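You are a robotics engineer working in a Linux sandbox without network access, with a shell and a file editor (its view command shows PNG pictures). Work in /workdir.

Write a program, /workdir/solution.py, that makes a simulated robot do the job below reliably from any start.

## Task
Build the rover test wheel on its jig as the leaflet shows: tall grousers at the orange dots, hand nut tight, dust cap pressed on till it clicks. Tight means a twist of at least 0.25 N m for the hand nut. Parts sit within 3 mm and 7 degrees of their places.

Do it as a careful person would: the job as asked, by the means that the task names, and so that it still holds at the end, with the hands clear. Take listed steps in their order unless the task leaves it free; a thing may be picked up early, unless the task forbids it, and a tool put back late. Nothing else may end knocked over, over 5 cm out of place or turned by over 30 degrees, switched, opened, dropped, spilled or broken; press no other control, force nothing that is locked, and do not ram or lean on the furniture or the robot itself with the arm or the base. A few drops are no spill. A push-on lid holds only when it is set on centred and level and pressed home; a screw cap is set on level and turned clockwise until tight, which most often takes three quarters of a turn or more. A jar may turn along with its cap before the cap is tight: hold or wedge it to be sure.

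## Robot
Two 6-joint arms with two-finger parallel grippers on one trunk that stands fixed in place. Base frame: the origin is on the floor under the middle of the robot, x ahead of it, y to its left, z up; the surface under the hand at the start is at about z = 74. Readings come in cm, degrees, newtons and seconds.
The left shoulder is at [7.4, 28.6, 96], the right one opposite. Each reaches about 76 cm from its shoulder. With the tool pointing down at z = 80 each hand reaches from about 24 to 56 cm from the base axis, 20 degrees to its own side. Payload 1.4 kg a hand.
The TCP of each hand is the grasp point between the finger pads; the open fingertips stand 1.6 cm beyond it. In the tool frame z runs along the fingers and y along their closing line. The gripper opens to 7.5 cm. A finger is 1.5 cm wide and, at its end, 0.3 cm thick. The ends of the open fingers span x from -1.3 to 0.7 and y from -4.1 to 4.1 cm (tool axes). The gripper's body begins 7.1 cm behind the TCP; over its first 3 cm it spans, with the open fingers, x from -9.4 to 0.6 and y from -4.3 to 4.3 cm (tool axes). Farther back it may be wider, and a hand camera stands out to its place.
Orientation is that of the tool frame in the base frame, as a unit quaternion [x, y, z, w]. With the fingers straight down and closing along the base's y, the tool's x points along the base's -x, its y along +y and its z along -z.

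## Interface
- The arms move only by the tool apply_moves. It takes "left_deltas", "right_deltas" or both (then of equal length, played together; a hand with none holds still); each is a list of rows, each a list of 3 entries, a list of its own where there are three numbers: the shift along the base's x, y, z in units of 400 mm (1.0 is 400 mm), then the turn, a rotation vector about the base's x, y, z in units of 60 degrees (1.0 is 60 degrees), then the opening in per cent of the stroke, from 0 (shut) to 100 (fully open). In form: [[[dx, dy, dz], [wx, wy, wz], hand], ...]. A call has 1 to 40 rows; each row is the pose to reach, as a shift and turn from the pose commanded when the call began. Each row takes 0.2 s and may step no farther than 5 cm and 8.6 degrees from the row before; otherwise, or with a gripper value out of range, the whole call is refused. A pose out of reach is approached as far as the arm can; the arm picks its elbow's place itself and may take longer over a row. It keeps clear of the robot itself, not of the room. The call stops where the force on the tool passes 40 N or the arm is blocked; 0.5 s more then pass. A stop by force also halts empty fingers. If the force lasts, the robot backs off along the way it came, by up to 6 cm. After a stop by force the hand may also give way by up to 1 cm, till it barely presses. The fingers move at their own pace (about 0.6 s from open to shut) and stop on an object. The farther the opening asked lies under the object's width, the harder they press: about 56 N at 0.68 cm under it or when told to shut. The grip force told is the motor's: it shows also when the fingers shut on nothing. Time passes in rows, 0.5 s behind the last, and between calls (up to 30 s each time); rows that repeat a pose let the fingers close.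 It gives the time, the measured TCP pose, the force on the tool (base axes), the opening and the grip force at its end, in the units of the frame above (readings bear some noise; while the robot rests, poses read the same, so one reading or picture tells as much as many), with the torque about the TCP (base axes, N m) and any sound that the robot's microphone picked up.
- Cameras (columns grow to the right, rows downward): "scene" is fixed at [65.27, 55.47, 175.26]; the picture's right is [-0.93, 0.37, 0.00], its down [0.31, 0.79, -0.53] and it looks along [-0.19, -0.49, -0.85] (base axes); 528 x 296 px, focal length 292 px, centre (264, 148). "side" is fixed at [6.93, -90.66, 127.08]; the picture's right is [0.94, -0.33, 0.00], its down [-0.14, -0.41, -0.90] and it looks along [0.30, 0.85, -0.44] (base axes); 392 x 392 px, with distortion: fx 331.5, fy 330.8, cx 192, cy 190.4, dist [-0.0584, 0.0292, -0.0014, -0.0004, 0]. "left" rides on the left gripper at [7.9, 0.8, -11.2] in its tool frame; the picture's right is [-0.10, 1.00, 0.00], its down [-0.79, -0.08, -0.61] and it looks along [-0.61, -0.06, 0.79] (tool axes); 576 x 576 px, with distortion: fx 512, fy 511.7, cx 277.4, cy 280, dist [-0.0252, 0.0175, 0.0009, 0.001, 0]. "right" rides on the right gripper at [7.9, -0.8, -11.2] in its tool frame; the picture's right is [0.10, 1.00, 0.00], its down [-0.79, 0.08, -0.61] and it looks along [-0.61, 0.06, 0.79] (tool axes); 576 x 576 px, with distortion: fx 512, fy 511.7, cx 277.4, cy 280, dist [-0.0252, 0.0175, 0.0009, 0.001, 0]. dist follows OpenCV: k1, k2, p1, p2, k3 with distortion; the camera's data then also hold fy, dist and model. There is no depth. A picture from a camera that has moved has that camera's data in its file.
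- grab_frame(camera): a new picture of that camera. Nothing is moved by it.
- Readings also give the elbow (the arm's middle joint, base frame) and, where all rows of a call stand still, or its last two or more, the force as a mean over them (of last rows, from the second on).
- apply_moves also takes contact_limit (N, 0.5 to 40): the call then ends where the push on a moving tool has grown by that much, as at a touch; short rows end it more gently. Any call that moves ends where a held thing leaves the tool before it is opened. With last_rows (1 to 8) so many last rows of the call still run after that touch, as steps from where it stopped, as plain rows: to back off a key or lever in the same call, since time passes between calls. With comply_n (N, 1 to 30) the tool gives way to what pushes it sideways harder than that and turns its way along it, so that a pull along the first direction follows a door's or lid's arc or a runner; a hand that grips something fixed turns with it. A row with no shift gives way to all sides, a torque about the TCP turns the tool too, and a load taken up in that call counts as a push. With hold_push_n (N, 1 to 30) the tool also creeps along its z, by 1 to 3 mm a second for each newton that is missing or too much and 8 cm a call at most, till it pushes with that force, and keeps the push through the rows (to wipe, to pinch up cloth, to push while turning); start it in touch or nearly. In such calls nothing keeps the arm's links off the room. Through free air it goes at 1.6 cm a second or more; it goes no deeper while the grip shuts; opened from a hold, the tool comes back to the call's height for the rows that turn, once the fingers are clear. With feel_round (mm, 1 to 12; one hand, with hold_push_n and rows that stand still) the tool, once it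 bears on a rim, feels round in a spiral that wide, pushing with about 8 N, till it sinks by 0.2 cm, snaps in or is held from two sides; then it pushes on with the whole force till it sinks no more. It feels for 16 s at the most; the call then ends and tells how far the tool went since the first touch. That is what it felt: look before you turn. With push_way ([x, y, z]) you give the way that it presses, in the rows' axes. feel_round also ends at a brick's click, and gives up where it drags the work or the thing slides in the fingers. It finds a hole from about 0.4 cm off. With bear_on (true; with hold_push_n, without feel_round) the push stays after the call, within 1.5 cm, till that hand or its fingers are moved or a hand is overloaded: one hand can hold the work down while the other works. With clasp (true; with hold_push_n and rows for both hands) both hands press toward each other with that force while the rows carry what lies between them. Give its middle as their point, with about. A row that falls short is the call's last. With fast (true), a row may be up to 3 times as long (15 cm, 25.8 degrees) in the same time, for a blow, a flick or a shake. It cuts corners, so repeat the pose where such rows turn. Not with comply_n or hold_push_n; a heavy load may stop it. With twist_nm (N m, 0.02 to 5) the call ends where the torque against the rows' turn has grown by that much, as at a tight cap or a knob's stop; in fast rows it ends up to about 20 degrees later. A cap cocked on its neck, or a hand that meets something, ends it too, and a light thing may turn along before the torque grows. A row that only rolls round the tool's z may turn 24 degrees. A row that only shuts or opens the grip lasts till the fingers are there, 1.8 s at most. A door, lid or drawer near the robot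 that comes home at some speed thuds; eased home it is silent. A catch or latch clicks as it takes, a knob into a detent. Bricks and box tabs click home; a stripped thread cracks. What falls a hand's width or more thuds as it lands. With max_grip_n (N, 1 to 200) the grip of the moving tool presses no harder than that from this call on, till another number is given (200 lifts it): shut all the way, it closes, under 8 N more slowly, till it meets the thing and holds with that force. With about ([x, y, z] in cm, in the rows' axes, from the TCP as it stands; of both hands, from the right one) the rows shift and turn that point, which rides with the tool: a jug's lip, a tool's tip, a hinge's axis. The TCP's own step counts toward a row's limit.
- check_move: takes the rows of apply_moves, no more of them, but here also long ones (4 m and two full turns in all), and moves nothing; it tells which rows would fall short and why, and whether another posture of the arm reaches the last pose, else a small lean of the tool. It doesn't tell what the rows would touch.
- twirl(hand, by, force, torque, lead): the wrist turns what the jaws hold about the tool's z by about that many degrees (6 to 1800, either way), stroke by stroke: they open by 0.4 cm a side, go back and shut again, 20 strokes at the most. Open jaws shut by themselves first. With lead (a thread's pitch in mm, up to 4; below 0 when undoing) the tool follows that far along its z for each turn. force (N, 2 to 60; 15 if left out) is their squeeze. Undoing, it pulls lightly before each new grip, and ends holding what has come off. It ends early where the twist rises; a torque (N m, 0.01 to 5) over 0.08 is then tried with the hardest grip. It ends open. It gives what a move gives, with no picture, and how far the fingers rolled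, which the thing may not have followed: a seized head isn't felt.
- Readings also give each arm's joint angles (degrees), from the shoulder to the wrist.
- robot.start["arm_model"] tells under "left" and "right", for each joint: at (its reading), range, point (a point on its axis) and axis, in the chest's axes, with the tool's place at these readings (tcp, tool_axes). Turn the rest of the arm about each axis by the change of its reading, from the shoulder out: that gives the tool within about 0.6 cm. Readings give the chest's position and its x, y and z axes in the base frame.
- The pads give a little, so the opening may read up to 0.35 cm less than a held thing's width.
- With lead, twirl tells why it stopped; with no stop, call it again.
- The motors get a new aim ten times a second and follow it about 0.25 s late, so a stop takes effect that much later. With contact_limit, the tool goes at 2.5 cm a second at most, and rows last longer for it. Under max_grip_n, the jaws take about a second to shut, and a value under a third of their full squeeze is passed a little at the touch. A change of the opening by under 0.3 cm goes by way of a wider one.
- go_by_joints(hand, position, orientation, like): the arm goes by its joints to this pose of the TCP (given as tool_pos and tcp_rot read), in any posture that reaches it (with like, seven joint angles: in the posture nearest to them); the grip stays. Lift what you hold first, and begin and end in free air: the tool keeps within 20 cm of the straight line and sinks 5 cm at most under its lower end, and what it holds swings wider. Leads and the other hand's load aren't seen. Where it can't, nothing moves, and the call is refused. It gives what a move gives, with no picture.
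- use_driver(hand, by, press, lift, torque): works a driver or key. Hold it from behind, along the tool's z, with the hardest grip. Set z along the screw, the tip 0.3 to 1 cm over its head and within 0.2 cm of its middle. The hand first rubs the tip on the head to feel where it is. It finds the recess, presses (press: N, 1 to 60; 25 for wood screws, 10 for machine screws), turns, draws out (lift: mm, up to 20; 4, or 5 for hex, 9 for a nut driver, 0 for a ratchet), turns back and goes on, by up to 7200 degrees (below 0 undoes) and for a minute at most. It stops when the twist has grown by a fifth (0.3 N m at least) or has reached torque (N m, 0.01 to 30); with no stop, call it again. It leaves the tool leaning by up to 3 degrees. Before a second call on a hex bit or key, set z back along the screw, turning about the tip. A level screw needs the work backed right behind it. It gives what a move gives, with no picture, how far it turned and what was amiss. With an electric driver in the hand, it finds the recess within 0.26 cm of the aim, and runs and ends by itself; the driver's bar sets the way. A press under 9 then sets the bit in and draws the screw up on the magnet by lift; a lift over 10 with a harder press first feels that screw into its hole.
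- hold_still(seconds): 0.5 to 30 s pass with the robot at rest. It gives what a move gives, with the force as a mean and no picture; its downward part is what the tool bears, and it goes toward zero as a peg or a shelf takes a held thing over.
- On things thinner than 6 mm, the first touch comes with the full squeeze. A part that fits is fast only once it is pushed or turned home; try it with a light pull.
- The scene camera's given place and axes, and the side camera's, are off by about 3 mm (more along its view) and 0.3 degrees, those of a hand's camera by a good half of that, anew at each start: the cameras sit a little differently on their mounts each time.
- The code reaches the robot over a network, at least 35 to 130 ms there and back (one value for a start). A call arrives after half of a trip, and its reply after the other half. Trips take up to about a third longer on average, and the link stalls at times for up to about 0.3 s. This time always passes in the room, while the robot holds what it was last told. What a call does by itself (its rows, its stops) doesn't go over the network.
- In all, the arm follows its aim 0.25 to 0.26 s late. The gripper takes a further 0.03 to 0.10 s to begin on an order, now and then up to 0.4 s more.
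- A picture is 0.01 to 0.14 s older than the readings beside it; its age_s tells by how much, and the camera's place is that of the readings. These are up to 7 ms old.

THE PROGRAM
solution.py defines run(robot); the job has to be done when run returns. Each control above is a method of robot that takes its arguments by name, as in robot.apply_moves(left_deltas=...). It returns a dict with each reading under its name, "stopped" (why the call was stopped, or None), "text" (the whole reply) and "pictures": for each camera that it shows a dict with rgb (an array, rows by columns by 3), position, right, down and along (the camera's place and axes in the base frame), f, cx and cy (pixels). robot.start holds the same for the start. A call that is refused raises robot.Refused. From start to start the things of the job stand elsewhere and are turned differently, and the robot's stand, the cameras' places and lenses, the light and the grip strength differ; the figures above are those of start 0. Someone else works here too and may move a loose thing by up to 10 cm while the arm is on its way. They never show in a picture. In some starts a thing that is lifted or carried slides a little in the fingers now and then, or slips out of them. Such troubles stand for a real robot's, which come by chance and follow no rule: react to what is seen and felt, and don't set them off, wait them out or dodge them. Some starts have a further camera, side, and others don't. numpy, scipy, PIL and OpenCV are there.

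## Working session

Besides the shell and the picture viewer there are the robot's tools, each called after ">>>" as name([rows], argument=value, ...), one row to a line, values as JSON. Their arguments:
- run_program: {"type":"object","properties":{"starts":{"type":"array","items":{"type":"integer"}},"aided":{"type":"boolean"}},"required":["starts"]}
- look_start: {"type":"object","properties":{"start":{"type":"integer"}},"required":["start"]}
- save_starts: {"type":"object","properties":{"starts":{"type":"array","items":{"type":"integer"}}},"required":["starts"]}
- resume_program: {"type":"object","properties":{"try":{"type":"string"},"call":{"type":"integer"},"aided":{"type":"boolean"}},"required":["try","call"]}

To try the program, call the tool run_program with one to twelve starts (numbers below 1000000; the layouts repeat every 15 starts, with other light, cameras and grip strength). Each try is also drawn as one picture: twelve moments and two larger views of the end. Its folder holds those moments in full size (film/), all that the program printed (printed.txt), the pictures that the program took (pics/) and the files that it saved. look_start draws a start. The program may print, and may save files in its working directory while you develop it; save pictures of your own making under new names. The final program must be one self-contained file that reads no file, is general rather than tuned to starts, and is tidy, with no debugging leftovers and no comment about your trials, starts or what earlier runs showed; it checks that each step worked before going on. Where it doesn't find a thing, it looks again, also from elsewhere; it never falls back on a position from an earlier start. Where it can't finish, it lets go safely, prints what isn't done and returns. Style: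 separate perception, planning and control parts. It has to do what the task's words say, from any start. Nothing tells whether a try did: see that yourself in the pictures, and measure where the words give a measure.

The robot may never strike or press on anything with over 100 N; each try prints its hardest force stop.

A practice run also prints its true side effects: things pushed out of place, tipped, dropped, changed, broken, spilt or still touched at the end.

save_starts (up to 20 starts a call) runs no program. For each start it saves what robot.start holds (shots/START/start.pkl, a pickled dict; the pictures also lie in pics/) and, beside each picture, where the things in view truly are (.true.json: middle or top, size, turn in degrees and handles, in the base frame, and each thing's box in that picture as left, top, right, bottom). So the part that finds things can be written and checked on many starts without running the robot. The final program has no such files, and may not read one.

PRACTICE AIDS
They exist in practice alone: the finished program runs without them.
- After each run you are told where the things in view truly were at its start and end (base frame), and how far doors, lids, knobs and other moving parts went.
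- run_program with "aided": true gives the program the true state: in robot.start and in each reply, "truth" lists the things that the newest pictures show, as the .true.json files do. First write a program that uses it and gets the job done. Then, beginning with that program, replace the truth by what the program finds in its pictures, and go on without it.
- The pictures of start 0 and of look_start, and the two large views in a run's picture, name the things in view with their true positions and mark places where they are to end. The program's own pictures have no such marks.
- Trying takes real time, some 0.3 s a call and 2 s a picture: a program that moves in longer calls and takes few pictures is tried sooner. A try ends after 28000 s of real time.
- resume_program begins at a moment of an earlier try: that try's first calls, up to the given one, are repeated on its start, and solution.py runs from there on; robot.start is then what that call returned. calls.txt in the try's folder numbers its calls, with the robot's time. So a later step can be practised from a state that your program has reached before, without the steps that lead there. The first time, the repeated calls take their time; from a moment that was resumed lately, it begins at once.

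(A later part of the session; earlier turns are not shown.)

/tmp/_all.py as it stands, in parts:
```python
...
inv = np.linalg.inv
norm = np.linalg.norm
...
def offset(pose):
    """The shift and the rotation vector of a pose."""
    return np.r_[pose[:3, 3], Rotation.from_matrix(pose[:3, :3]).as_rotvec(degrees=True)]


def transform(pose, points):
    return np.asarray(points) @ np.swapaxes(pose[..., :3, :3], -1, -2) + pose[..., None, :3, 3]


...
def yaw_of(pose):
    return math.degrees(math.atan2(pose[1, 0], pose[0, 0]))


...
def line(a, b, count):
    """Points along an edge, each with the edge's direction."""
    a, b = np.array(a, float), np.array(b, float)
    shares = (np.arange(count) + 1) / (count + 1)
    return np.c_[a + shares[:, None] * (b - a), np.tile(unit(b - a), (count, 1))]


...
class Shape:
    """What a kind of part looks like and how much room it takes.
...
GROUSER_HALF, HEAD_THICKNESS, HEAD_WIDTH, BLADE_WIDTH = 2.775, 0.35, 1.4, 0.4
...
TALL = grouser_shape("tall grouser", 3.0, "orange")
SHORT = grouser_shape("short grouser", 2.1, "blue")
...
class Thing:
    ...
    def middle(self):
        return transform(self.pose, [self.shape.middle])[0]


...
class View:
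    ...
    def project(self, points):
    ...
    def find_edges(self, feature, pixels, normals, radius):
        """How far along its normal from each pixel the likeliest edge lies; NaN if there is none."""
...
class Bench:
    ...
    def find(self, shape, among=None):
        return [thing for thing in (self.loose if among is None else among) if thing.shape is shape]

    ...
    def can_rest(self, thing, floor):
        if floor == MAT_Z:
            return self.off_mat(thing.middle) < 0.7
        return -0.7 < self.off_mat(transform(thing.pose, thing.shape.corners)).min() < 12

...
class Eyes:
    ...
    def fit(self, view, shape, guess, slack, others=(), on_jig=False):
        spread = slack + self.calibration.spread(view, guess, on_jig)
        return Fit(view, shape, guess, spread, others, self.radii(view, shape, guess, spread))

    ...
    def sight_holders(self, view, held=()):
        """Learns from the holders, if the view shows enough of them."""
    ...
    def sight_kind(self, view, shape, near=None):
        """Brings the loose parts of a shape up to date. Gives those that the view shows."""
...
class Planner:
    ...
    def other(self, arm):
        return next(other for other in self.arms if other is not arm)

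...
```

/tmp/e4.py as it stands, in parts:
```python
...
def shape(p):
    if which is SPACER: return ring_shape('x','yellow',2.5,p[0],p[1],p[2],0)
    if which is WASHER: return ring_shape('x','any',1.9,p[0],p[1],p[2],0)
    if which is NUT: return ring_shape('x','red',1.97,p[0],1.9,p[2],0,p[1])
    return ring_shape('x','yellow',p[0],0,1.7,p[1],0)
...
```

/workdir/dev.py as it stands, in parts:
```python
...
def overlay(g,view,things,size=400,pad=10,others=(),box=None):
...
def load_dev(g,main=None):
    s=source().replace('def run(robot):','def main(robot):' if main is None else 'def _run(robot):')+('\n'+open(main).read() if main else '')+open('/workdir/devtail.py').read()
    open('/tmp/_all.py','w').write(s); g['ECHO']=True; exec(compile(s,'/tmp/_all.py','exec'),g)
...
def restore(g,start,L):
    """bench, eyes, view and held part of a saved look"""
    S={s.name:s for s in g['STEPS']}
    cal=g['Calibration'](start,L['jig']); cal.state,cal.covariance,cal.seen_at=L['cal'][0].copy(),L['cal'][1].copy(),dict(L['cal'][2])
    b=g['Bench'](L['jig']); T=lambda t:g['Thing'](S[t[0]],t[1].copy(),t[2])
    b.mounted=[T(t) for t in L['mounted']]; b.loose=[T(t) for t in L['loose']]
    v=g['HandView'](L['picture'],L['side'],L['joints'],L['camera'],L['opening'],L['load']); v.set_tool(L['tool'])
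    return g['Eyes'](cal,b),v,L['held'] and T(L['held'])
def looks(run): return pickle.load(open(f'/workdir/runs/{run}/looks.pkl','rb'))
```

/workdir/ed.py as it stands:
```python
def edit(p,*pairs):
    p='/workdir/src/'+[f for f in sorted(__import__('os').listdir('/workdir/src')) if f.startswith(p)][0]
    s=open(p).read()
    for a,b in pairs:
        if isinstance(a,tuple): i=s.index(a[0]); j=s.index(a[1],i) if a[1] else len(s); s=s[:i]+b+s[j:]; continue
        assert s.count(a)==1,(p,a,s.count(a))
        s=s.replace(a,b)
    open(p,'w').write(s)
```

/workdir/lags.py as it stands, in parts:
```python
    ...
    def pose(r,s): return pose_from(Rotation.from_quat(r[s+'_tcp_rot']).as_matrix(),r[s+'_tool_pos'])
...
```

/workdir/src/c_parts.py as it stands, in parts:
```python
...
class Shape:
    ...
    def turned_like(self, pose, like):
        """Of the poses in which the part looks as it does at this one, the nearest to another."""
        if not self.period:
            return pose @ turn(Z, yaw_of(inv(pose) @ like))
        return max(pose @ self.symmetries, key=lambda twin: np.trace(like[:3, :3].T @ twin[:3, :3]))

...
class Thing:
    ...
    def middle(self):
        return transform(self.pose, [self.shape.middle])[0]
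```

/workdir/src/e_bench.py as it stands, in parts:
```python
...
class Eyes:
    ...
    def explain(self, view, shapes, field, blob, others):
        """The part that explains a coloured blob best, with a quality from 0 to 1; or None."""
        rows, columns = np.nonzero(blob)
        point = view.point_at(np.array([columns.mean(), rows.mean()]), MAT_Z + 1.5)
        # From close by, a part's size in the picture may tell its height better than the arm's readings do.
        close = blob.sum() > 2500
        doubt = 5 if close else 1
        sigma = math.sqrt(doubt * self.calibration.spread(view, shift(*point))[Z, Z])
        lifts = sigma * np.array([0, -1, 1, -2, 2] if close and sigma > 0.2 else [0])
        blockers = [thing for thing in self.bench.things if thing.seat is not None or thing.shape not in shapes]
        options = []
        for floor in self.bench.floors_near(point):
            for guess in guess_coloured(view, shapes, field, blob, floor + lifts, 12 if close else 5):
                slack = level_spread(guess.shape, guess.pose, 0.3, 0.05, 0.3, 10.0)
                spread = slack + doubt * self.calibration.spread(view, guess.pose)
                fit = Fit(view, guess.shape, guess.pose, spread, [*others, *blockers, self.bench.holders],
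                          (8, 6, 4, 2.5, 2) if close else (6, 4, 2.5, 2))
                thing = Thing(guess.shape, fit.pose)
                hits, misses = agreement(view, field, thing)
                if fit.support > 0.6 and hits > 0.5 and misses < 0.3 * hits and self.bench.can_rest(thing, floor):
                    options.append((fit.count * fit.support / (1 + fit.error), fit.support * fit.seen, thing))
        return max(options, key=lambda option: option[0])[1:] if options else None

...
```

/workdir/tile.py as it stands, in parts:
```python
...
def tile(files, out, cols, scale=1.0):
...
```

View /workdir/v/a.png

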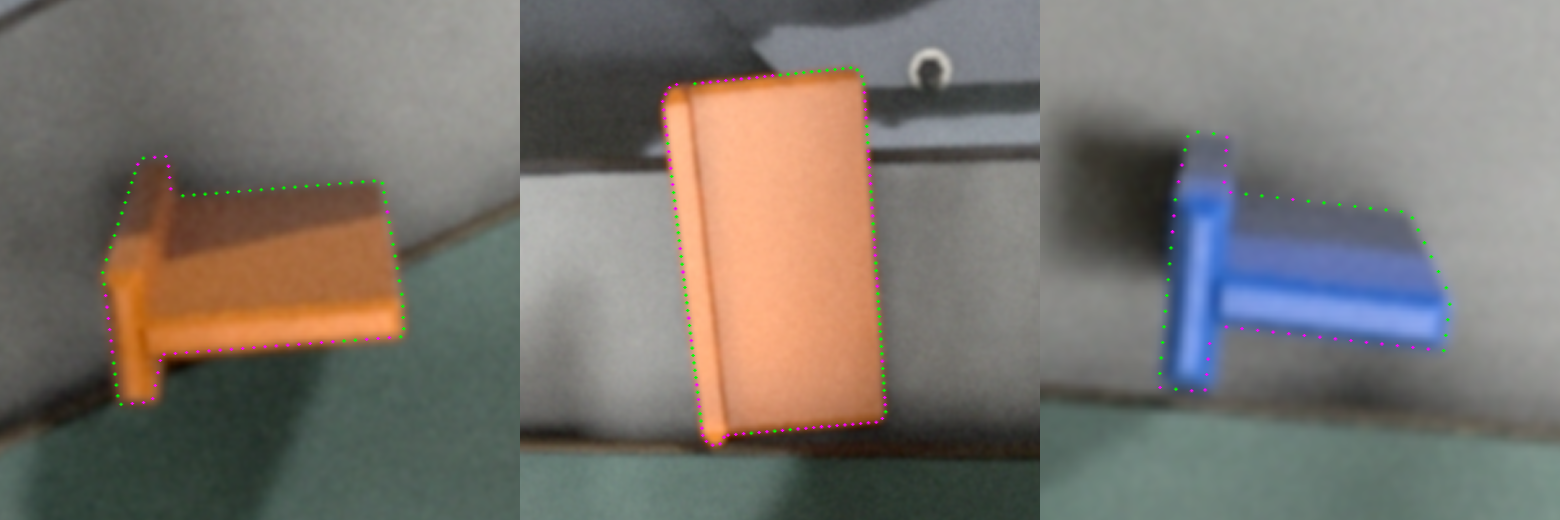

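```bash
cd /workdir && cp -r src old/src_015 && cat regress.py bias.py && python regress.py 015_start8 015_start3 2>&1 | tail -30 | cut -c1-200
```

```text
# regress.py RUN... : loose coloured parts at the looks before picks, against the truth
import dev,sys,warnings,time,re; warnings.simplefilter('ignore')
dev.load_dev(globals()); note=lambda *a:None; S={s.name:s for s in STEPS}; E=[]; t0=time.time(); n=0
for run in sys.argv[1:]:
    st,LL=dev.looks(run); txt=open(f'runs/{run}/notes.txt').read()
    ks={int(m[0]):m[1] for m in re.findall(r'\[(\d+) [^\]]*\] (?:pick \w+|TROUBLE the) (\w+ \w+) (?:\[|is not)',txt)}
    for L in LL:
        sh=S.get(ks.get(L['k']))
        if not sh or not sh.colour or not L['truth']: continue
        e,v,h=dev.restore(globals(),st,L); e.sight_holders(v); found=e.sight_kind(v,sh); n+=1
        j=L['jig'][:3,3]; hub=np.array([min((45.5,50.5,55.5),key=lambda x:abs(x-j[0])),min((-6.8,-1.8,3.2,8.2),key=lambda y:abs(y-j[1])),75])
        J=e.bench.jig.pose@shift(*-hub); T=[t for t in L['truth'] if t['name']==sh.name and t['centre'][2]<79]
        aim=transform(v.tool,[(0,0,6)])[0]; t=min(T,key=lambda t:norm(transform(J,[t['centre']])[0]-aim)); c=transform(J,[t['centre']])[0]
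        f=min(found,key=lambda f:norm(f.middle-c),default=None)
        if f is None or norm(f.middle-c)>2.5: print(run,L['k'],sh.name,'MISSED'); continue
        dy=wrap(yaw_of(f.shape.turned_like(f.pose,turn(Z,t['yaw'])))-t['yaw']) if sh in GROUSERS and c[2]>77 else 0
        E.append([*(f.middle-c),dy])
        if abs(dy)>4 or norm(f.middle-c)>0.7: print(run,L['k'],L['side'],sh.name,f.middle-c,round(dy))
        for f in found:
            if min(norm(transform(J,[t['centre']])[0]-f.middle) for t in L['truth'] if t['name']==f.shape.name)>2.5 if any(t['name']==f.shape.name for t in L['truth']) else True: print(run,L['k'],'FALSE',f.shape.name,f.middle)
E=np.array(E); print(n,'median abs',np.median(abs(E),0),'rms',np.sqrt((E**2).mean(0)),(time.time()-t0)/n)
import dev,sys,warnings,pickle; warnings.simplefilter('ignore')
def gather(g,runs):
    np=g['np']; D=[]
    for run in runs:
        st,LL=dev.looks(run); prior=None
        for L in LL:
            if not L['held']: prior=None; continue
            if prior is None: prior=L['held'][1]
            if not L['truth']: continue
            e,v,h=dev.restore(g,st,L); m=g['transform'](v.tool@h.pose,[h.shape.middle])[0]
            if np.linalg.norm((m-L['jig'][:3,3])[:2])>11 or m[2]<85.5: continue
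            if h.shape is g['CAP'] and m[2]<89.6: continue
            T=[t for t in L['truth'] if h.shape.name in t['name']]
            if not T: continue
            t=min(T,key=lambda t:np.linalg.norm(m-t['centre']))
            if np.linalg.norm(m-t['centre'])>2.5: continue
            j=L['jig'][:3,3]; hub=np.array([min((45.5,50.5,55.5),key=lambda x:abs(x-j[0])),min((-6.8,-1.8,3.2,8.2),key=lambda y:abs(y-j[1])),75])
            D.append((run,st,L,np.array(t['centre'])-hub,prior))
    return D
def errors(g,D,names=None,fresh=False):
    np=g['np']; R={}
    for run,st,L,true,prior in D:
        if names and not any(n in L['held'][0] for n in names): continue
        e,v,h=dev.restore(g,st,L)
        if fresh: h.pose=prior.copy()
        f=e.sight_held(v,h); e.sight_wheel(v,[g['Thing'](h.shape,v.tool@h.pose)])
        J=np.linalg.inv(e.bench.jig.pose); m=g['transform'](J@v.tool@h.pose,[h.shape.middle])[0]
        m0=g['transform'](J@v.tool@prior,[h.shape.middle])[0]
        cam=J@v.pose; ray=g['unit'](m-cam[:3,3]); side=g['unit'](np.cross(ray,[0,0,1])); B=np.array([ray,side,np.cross(side,ray)])
        R.setdefault(h.shape.name,[]).append([*(B@(true-m)),*(B@(true-m0)),f.support if f else 0,f.error if f else 0,np.degrees(np.arccos(abs((v.tool@h.pose)[2,2])))])
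    return {k:np.array(v) for k,v in R.items()}
def report(R):
    import numpy as np
    for k,v in R.items(): print('%-14s n%3d fit'%(k,len(v)),np.median(v[:,:3],0),'sd',v[:,:3].std(0),'| prior',np.median(v[:,3:6],0),'sd',v[:,3:6].std(0),'| sup',v[:,6:].mean(0))
RUNS=['014_start0','014_start1','014_start2','014_start4']
if __name__=='__main__':
    dev.load_dev(globals()); note=lambda *a:None
    report(errors(globals(),gather(globals(),sys.argv[1:] or RUNS)))
015_start8 131 tall grouser MISSED
015_start8 160 tall grouser MISSED
015_start8 281 short grouser MISSED
015_start3 37 right hub spacer [-0.22  0.62  0.37] 0
015_start3 76 right tall grouser [-0.15  0.81  0.66] 0
015_start3 108 right tall grouser [-0.13  0.69  0.48] 0
015_start3 124 right tall grouser [-0.05  0.83  0.35] 0
015_start3 169 right short grouser [-0.49 -0.74 -0.1 ] -3
44 median abs [0.05 0.03 0.05 0.  ] rms [0.14 0.27 0.17 1.12] 0.526170096614144
```

```bash
cd /workdir && R="014_start0 014_start1 014_start2 014_start4 015_start1 015_start3 015_start5 015_start8"; (python bias.py $R > /tmp/b0.txt &  python regress.py $R > /tmp/r0.txt; wait); python - <<'E'
from ed import edit
edit('d',("""        # A colour's contrast puts the edge a little inside the part; the plain picture puts it right.
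        found[tinted] += 0.5 * normals[tinted]
        found[tinted] += (view.find_edges("any", found[tinted], normals[tinted], 1.5) + 0.25)[:, None] * normals[tinted]
""","""        # A colour's contrast is blurred and mostly ends a little inside the part; the plain picture puts it right.
        finer = view.find_edges("any", found[tinted] + 0.5 * normals[tinted], normals[tinted], 2.5)
        found[tinted] += np.nan_to_num(finer + 0.75)[:, None] * normals[tinted]
"""))
E
(python bias.py $R > /tmp/b1.txt &  python regress.py $R > /tmp/r1.txt; wait); cat /tmp/b0.txt /tmp/b1.txt; cat /tmp/r0.txt; echo; cat /tmp/r1.txt
```

```text
hub spacer     n  9 fit [-0.08  0.01 -0.03] sd [0.03 0.1  0.04] | prior [-0.14  0.02 -0.04] sd [0.15 0.1  0.08] | sup [0.88 0.21 0.65]
wheel drum     n 10 fit [-0.01 -0.   -0.02] sd [0.06 0.08 0.09] | prior [-0.04 -0.02  0.05] sd [0.05 0.08 0.12] | sup [0.89 0.21 0.3 ]
tall grouser   n 76 fit [-0.02 -0.02 -0.01] sd [0.06 0.04 0.06] | prior [-0.07 -0.02  0.06] sd [0.19 0.04 0.13] | sup [0.88 0.16 0.45]
short grouser  n 62 fit [-0.06 -0.01 -0.01] sd [0.1  0.04 0.06] | prior [-0.04 -0.    0.05] sd [0.2  0.05 0.11] | sup [0.86 0.16 0.64]
wheel cover    n  5 fit [0.02 0.   0.04] sd [0.03 0.05 0.05] | prior [ 0.06 -0.03  0.05] sd [0.06 0.07 0.05] | sup [0.77 0.45 0.26]
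washer         n  8 fit [ 0.02 -0.07 -0.04] sd [0.05 0.04 0.03] | prior [ 0.04 -0.08 -0.03] sd [0.05 0.03 0.07] | sup [0.91 0.16 0.26]
hand nut       n 10 fit [ 0.05 -0.03 -0.04] sd [0.07 0.03 0.05] | prior [ 0.21 -0.03  0.06] sd [0.11 0.04 0.07] | sup [0.84 0.21 0.26]
dust cap       n 20 fit [ 0.06  0.02 -0.06] sd [0.25 0.07 0.07] | prior [-0.14  0.    0.11] sd [0.28 0.07 0.16] | sup [0.72 0.35 4.36]
hub spacer     n  9 fit [-0.07  0.01 -0.03] sd [0.03 0.1  0.04] | prior [-0.14  0.02 -0.04] sd [0.15 0.1  0.08] | sup [0.88 0.22 0.65]
wheel drum     n 10 fit [-0.   -0.   -0.02] sd [0.06 0.08 0.09] | prior [-0.04 -0.02  0.05] sd [0.05 0.08 0.12] | sup [0.89 0.21 0.3 ]
tall grouser   n 76 fit [-0.01 -0.02 -0.01] sd [0.05 0.04 0.06] | prior [-0.07 -0.02  0.06] sd [0.19 0.04 0.13] | sup [0.9  0.16 0.46]
short grouser  n 62 fit [-0.05 -0.01 -0.01] sd [0.1  0.04 0.06] | prior [-0.04 -0.    0.05] sd [0.2  0.05 0.11] | sup [0.88 0.17 0.58]
wheel cover    n  5 fit [0.02 0.   0.04] sd [0.03 0.05 0.05] | prior [ 0.06 -0.03  0.05] sd [0.06 0.07 0.05] | sup [0.77 0.45 0.26]
washer         n  8 fit [ 0.02 -0.07 -0.04] sd [0.05 0.04 0.03] | prior [ 0.04 -0.08 -0.03] sd [0.05 0.03 0.07] | sup [0.91 0.16 0.26]
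hand nut       n 10 fit [ 0.05 -0.03 -0.04] sd [0.07 0.03 0.05] | prior [ 0.21 -0.03  0.06] sd [0.11 0.04 0.07] | sup [0.85 0.21 0.27]
dust cap       n 20 fit [ 0.07  0.01 -0.04] sd [0.29 0.06 0.07] | prior [-0.14  0.01  0.11] sd [0.28 0.07 0.16] | sup [0.83 0.36 4.86]
014_start0 190 left short grouser [-0.34 -0.54  0.51] 0
014_start0 250 right short grouser [-0.05  0.05 -0.05] -173
014_start0 255 right short grouser [-0.08  0.15 -0.09] 5
014_start0 260 right short grouser [-0.08  0.1  -0.08] 5
014_start0 265 right short grouser [-0.05  0.1  -0.06] -174
014_start1 92 left tall grouser [-0.18  0.66 -0.23] 2
014_start1 234 left short grouser [-0.05 -0.65  0.38] -14
014_start1 242 left short grouser [-0.08 -0.6   0.43] 3
015_start1 110 left tall grouser [-0.18  0.07  0.01] 176
015_start1 202 left short grouser [-0.17 -0.47  0.42] -6
015_start3 37 right hub spacer [-0.22  0.62  0.37] 0
015_start3 76 right tall grouser [-0.15  0.81  0.66] 0
015_start3 108 right tall grouser [-0.13  0.69  0.48] 0
015_start3 124 right tall grouser [-0.05  0.83  0.35] 0
015_start3 169 right short grouser [-0.49 -0.74 -0.1 ] -3
015_start8 131 tall grouser MISSED
015_start8 160 tall grouser MISSED
015_start8 281 short grouser MISSED
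129 median abs [0.06 0.07 0.07 0.32] rms [ 0.15  0.24  0.2  26.95] 0.7069485668064088

014_start0 190 left short grouser [-0.34 -0.6   0.46] -1
014_start0 250 right short grouser [-0.05  0.06 -0.06] -173
014_start0 255 right short grouser [ 0.13  0.11 -0.02] -134
014_start0 260 right short grouser [-0.08  0.1  -0.09] 5
014_start0 265 right short grouser [-0.05  0.05 -0.02] -173
014_start1 92 left tall grouser [-0.18  0.66 -0.22] 2
014_start1 234 left short grouser [-0.05 -0.65  0.39] -14
014_start1 242 left short grouser [-0.05 -0.69  0.41] 4
015_start1 110 left tall grouser [-0.15  0.06 -0.  ] 177
015_start1 202 left short grouser [-0.13 -0.53  0.41] -7
015_start3 37 right hub spacer [-0.22  0.63  0.37] 0
015_start3 76 right tall grouser [-0.14  0.85  0.6 ] 0
015_start3 108 right tall grouser [-0.09  0.73  0.34] 0
015_start3 124 right tall grouser [-0.05  0.83  0.35] 0
015_start3 169 right short grouser [-0.49 -0.75 -0.13] -2
129 median abs [0.06 0.07 0.07 0.25] rms [ 0.15  0.25  0.2  29.11] 0.6354170510935229
```

```bash
cd /workdir && cat > /tmp/a.py <<'E'
import dev,pickle,warnings,time,tile,sys; warnings.simplefilter('ignore')
dev.load_dev(globals()); ims=[]; note=lambda *a:None
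for run,k,sh in (('014_start0',250,SHORT),('014_start0',255,SHORT),('015_start1',110,TALL),('014_start1',234,SHORT),('015_start3',76,TALL),('015_start3',169,SHORT)):
  st,LL=dev.looks(run)
  L=[l for l in LL if l['k']==k][0]; e,v,h=dev.restore(globals(),st,L); e.sight_holders(v)
  aim=transform(v.tool,[(0,0,6)])[0]; old=min(e.bench.find(sh),key=lambda t:norm(t.middle-aim)); print(old.middle,yaw_of(old.pose))
  found=e.sight_kind(v,sh,None)
  t=min(found,key=lambda t:norm(t.middle-aim))
  ims.append(dev.overlay(globals(),v,[t],size=500,box=(*v.project(t.middle[None])[0],110)))
tile.tile(ims,'v/a.png',3,1)
E
python /tmp/a.py
```

```text
[ 29.93 -22.32  77.76] -178.34799372798494
[ 29.95 -22.32  77.77] -178.23925351266377
[42.87 34.17 77.79] -113.13242551139162
[ 41.47 -27.49  77.83] 24.05268353060037
[25.99 13.43 77.78] -29.48251484740306
[ 28.41 -42.93  77.77] 176.7646582413432
```

View /workdir/v/a.png

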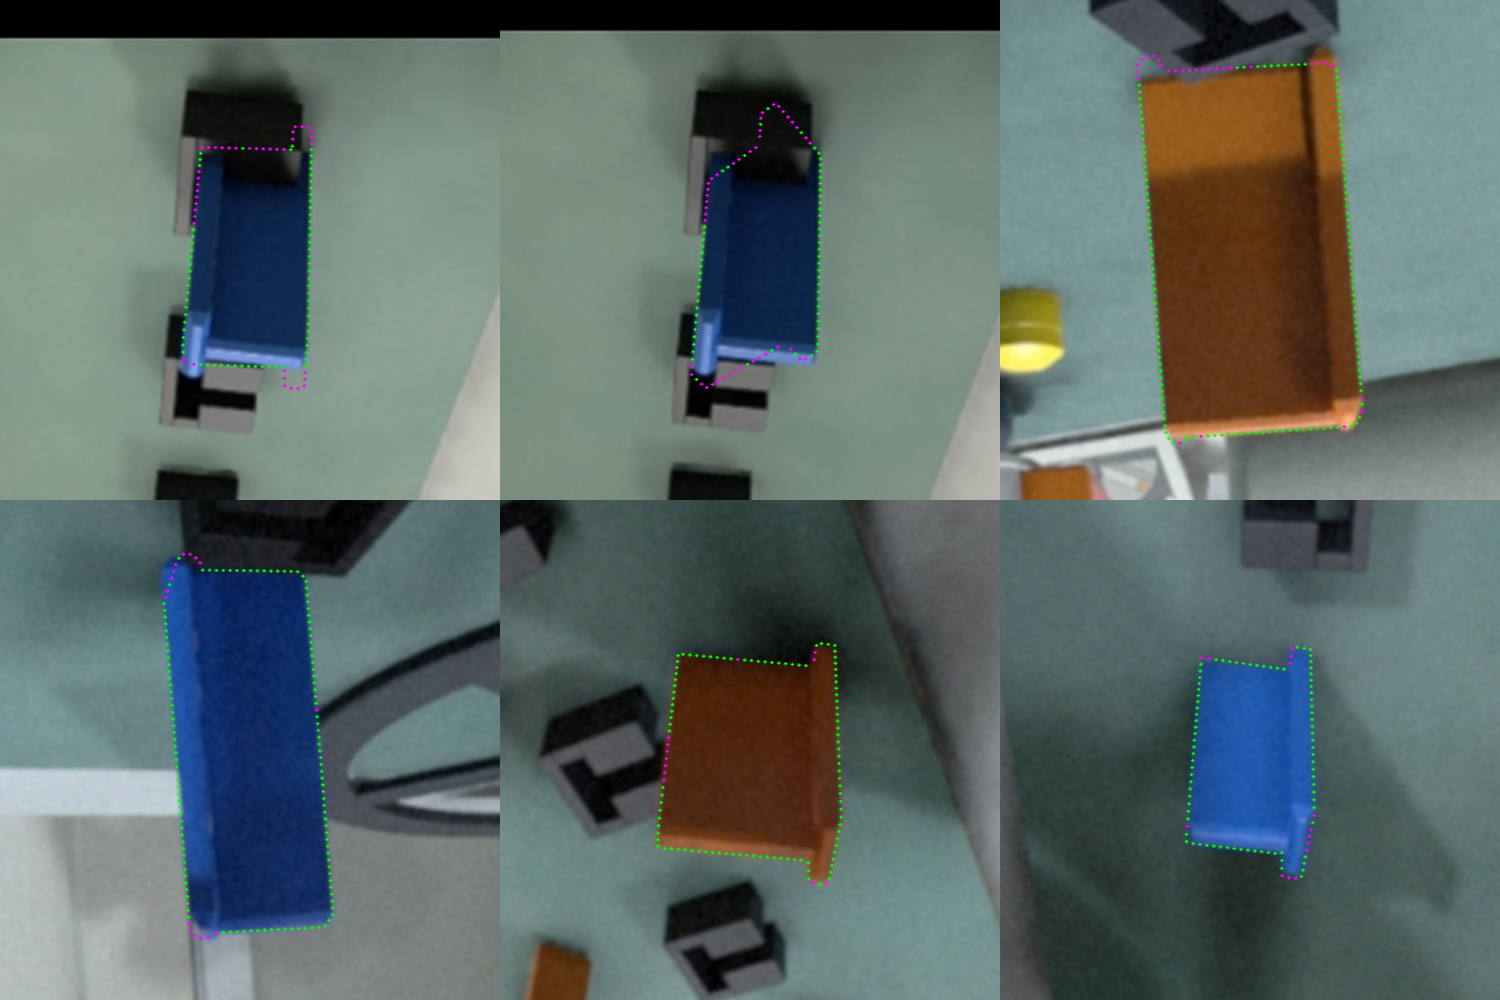

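```bash
cd /workdir && python - <<'E'
from ed import edit
edit('c',("""    return Shape(name, solids, outline=colour, period=360, weight=0.01,
""","""    creases = np.vstack([line((HEAD_THICKNESS, y, -GROUSER_HALF), (HEAD_THICKNESS, y, GROUSER_HALF), 14)
                         for y in (HEAD_WIDTH / 2, -HEAD_WIDTH / 2)])
    return Shape(name, solids, [("any", creases)], colour, period=360, weight=0.01,
"""))
E
R="014_start0 014_start1 014_start2 014_start4 015_start1 015_start3 015_start5 015_start8"; (python bias.py $R > /tmp/b1.txt &  python regress.py $R > /tmp/r1.txt; wait); grep grouser /tmp/b1.txt; cat /tmp/r1.txt
```

```text
tall grouser   n 76 fit [-0.03 -0.02 -0.01] sd [0.07 0.04 0.06] | prior [-0.07 -0.02  0.06] sd [0.19 0.04 0.13] | sup [0.88 0.18 0.5 ]
short grouser  n 62 fit [-0.07 -0.01 -0.01] sd [0.12 0.04 0.06] | prior [-0.04 -0.    0.05] sd [0.2  0.05 0.11] | sup [0.86 0.19 0.72]
014_start0 190 left short grouser [-0.34 -0.67  0.4 ] 0
014_start1 92 left tall grouser [-0.18  0.69 -0.28] 2
014_start1 127 left tall grouser [-0.12  0.05  0.  ] 9
014_start1 174 left short grouser [-0.29 -0.3   0.32] 6
014_start1 242 left short grouser [-0.06 -0.67  0.42] 4
014_start1 248 left short grouser [-0.03 -0.43  0.55] 42
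014_start2 105 left tall grouser [ 0.15  0.14 -0.07] 4
015_start1 81 left tall grouser [-0.14  0.64 -0.26] 2
015_start1 110 left tall grouser [-0.09  0.03 -0.01] 8
015_start1 118 left tall grouser [ 0.01 -0.03 -0.02] 5
015_start1 153 left short grouser [-0.3  -0.31  0.25] 6
015_start1 202 left short grouser [-0.19 -0.42  0.43] -5
015_start3 37 right hub spacer [-0.22  0.63  0.37] 0
015_start3 76 right tall grouser [-0.13  0.87  0.58] 0
015_start3 76 FALSE tall grouser [25.81 29.72 77.66]
015_start3 108 right tall grouser [-0.14  0.68  0.47] 0
015_start3 124 right tall grouser [0.01 0.97 0.17] 0
015_start3 169 right short grouser [-0.5  -0.76 -0.15] -1
015_start8 210 right short grouser [-0.12  0.08 -0.02] -5
129 median abs [0.07 0.07 0.08 0.3 ] rms [0.15 0.25 0.2  4.21] 0.7278700152108836
```

```bash
cd /workdir && cp old/src_015/c_parts.py src/ && python - <<'E'
from ed import edit
edit('e',("""                if fit.support > 0.6 and hits > 0.5 and misses < 0.3 * hits and self.bench.can_rest(thing, floor):
                    options.append((fit.count * fit.support / (1 + fit.error), fit.support * fit.seen, thing))
""","""                if fit.support > 0.55 and hits > 0.5 and misses < 0.3 * hits and self.bench.can_rest(thing, floor):
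                    # An outline may fit either way round; what was seen before tips the balance.
                    trust = 1 + 0.4 * any(map(thing.resembles, self.bench.loose))
                    options.append((trust * fit.count * fit.support / (1 + fit.error), fit.support * fit.seen, thing))
"""))
edit('c',("""        return transform(self.pose, [self.shape.middle])[0]
""","""        return transform(self.pose, [self.shape.middle])[0]

    def resembles(self, other):
        \"\"\"Whether the other is a part of the same shape at about the same pose.\"\"\"
        if other.shape is not self.shape or norm(other.middle - self.middle) > 2:
            return False
        return norm(offset(inv(other.pose) @ self.shape.turned_like(self.pose, other.pose))[3:]) < 12
"""))
E
R="014_start0 014_start1 014_start2 014_start4"; (python regress.py $R > /tmp/r0.txt &  python regress.py 015_start1 015_start3 015_start5 015_start8 > /tmp/r1.txt; wait); cat /tmp/r0.txt /tmp/r1.txt
```

```text
014_start0 190 left short grouser [-0.34 -0.6   0.46] -1
014_start0 250 right short grouser [-0.06  0.06 -0.07] 4
014_start0 260 right short grouser [-0.08  0.1  -0.09] 5
014_start0 265 right short grouser [-0.07  0.08 -0.06] 4
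014_start1 92 left tall grouser [-0.18  0.66 -0.22] 2
014_start1 242 left short grouser [-0.05 -0.69  0.41] 4
014_start1 245 left short grouser [-0.25 -0.16  0.54] 22
014_start1 248 left short grouser [-0.03 -0.43  0.55] 42
014_start1 252 right short grouser [ 0.17  0.07 -0.  ] -170
64 median abs [0.06 0.09 0.09 0.64] rms [ 0.15  0.23  0.23 22.14] 0.7621601782739162
015_start1 110 left tall grouser [-0.15  0.07  0.01] 6
015_start1 202 left short grouser [-0.13 -0.53  0.41] -7
015_start3 37 right hub spacer [-0.22  0.63  0.37] 0
015_start3 76 right tall grouser [-0.14  0.85  0.6 ] 0
015_start3 108 right tall grouser [-0.09  0.73  0.34] 0
015_start3 124 right tall grouser [-0.05  0.83  0.35] 0
015_start3 169 right short grouser [-0.49 -0.75 -0.13] -2
65 median abs [0.06 0.05 0.06 0.  ] rms [0.15 0.25 0.16 1.67] 0.6711040166708139
```

```bash
cd /workdir && sed -i "s/for run,k,sh in (.*/for run,k,sh in [('014_start1',k,SHORT) for k in (234,242,245,248,252)]:/" /tmp/a.py && python /tmp/a.py
```

```text
[ 41.47 -27.49  77.83] 24.05268353060037
[ 41.93 -26.42  77.71] 22.970952442754893
[ 41.78 -27.9   78.11] 41.339765927632946
[ 41.99 -27.36  78.02] 63.55358317490917
[ 42.62 -27.65  77.99] -142.8720219746819
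```

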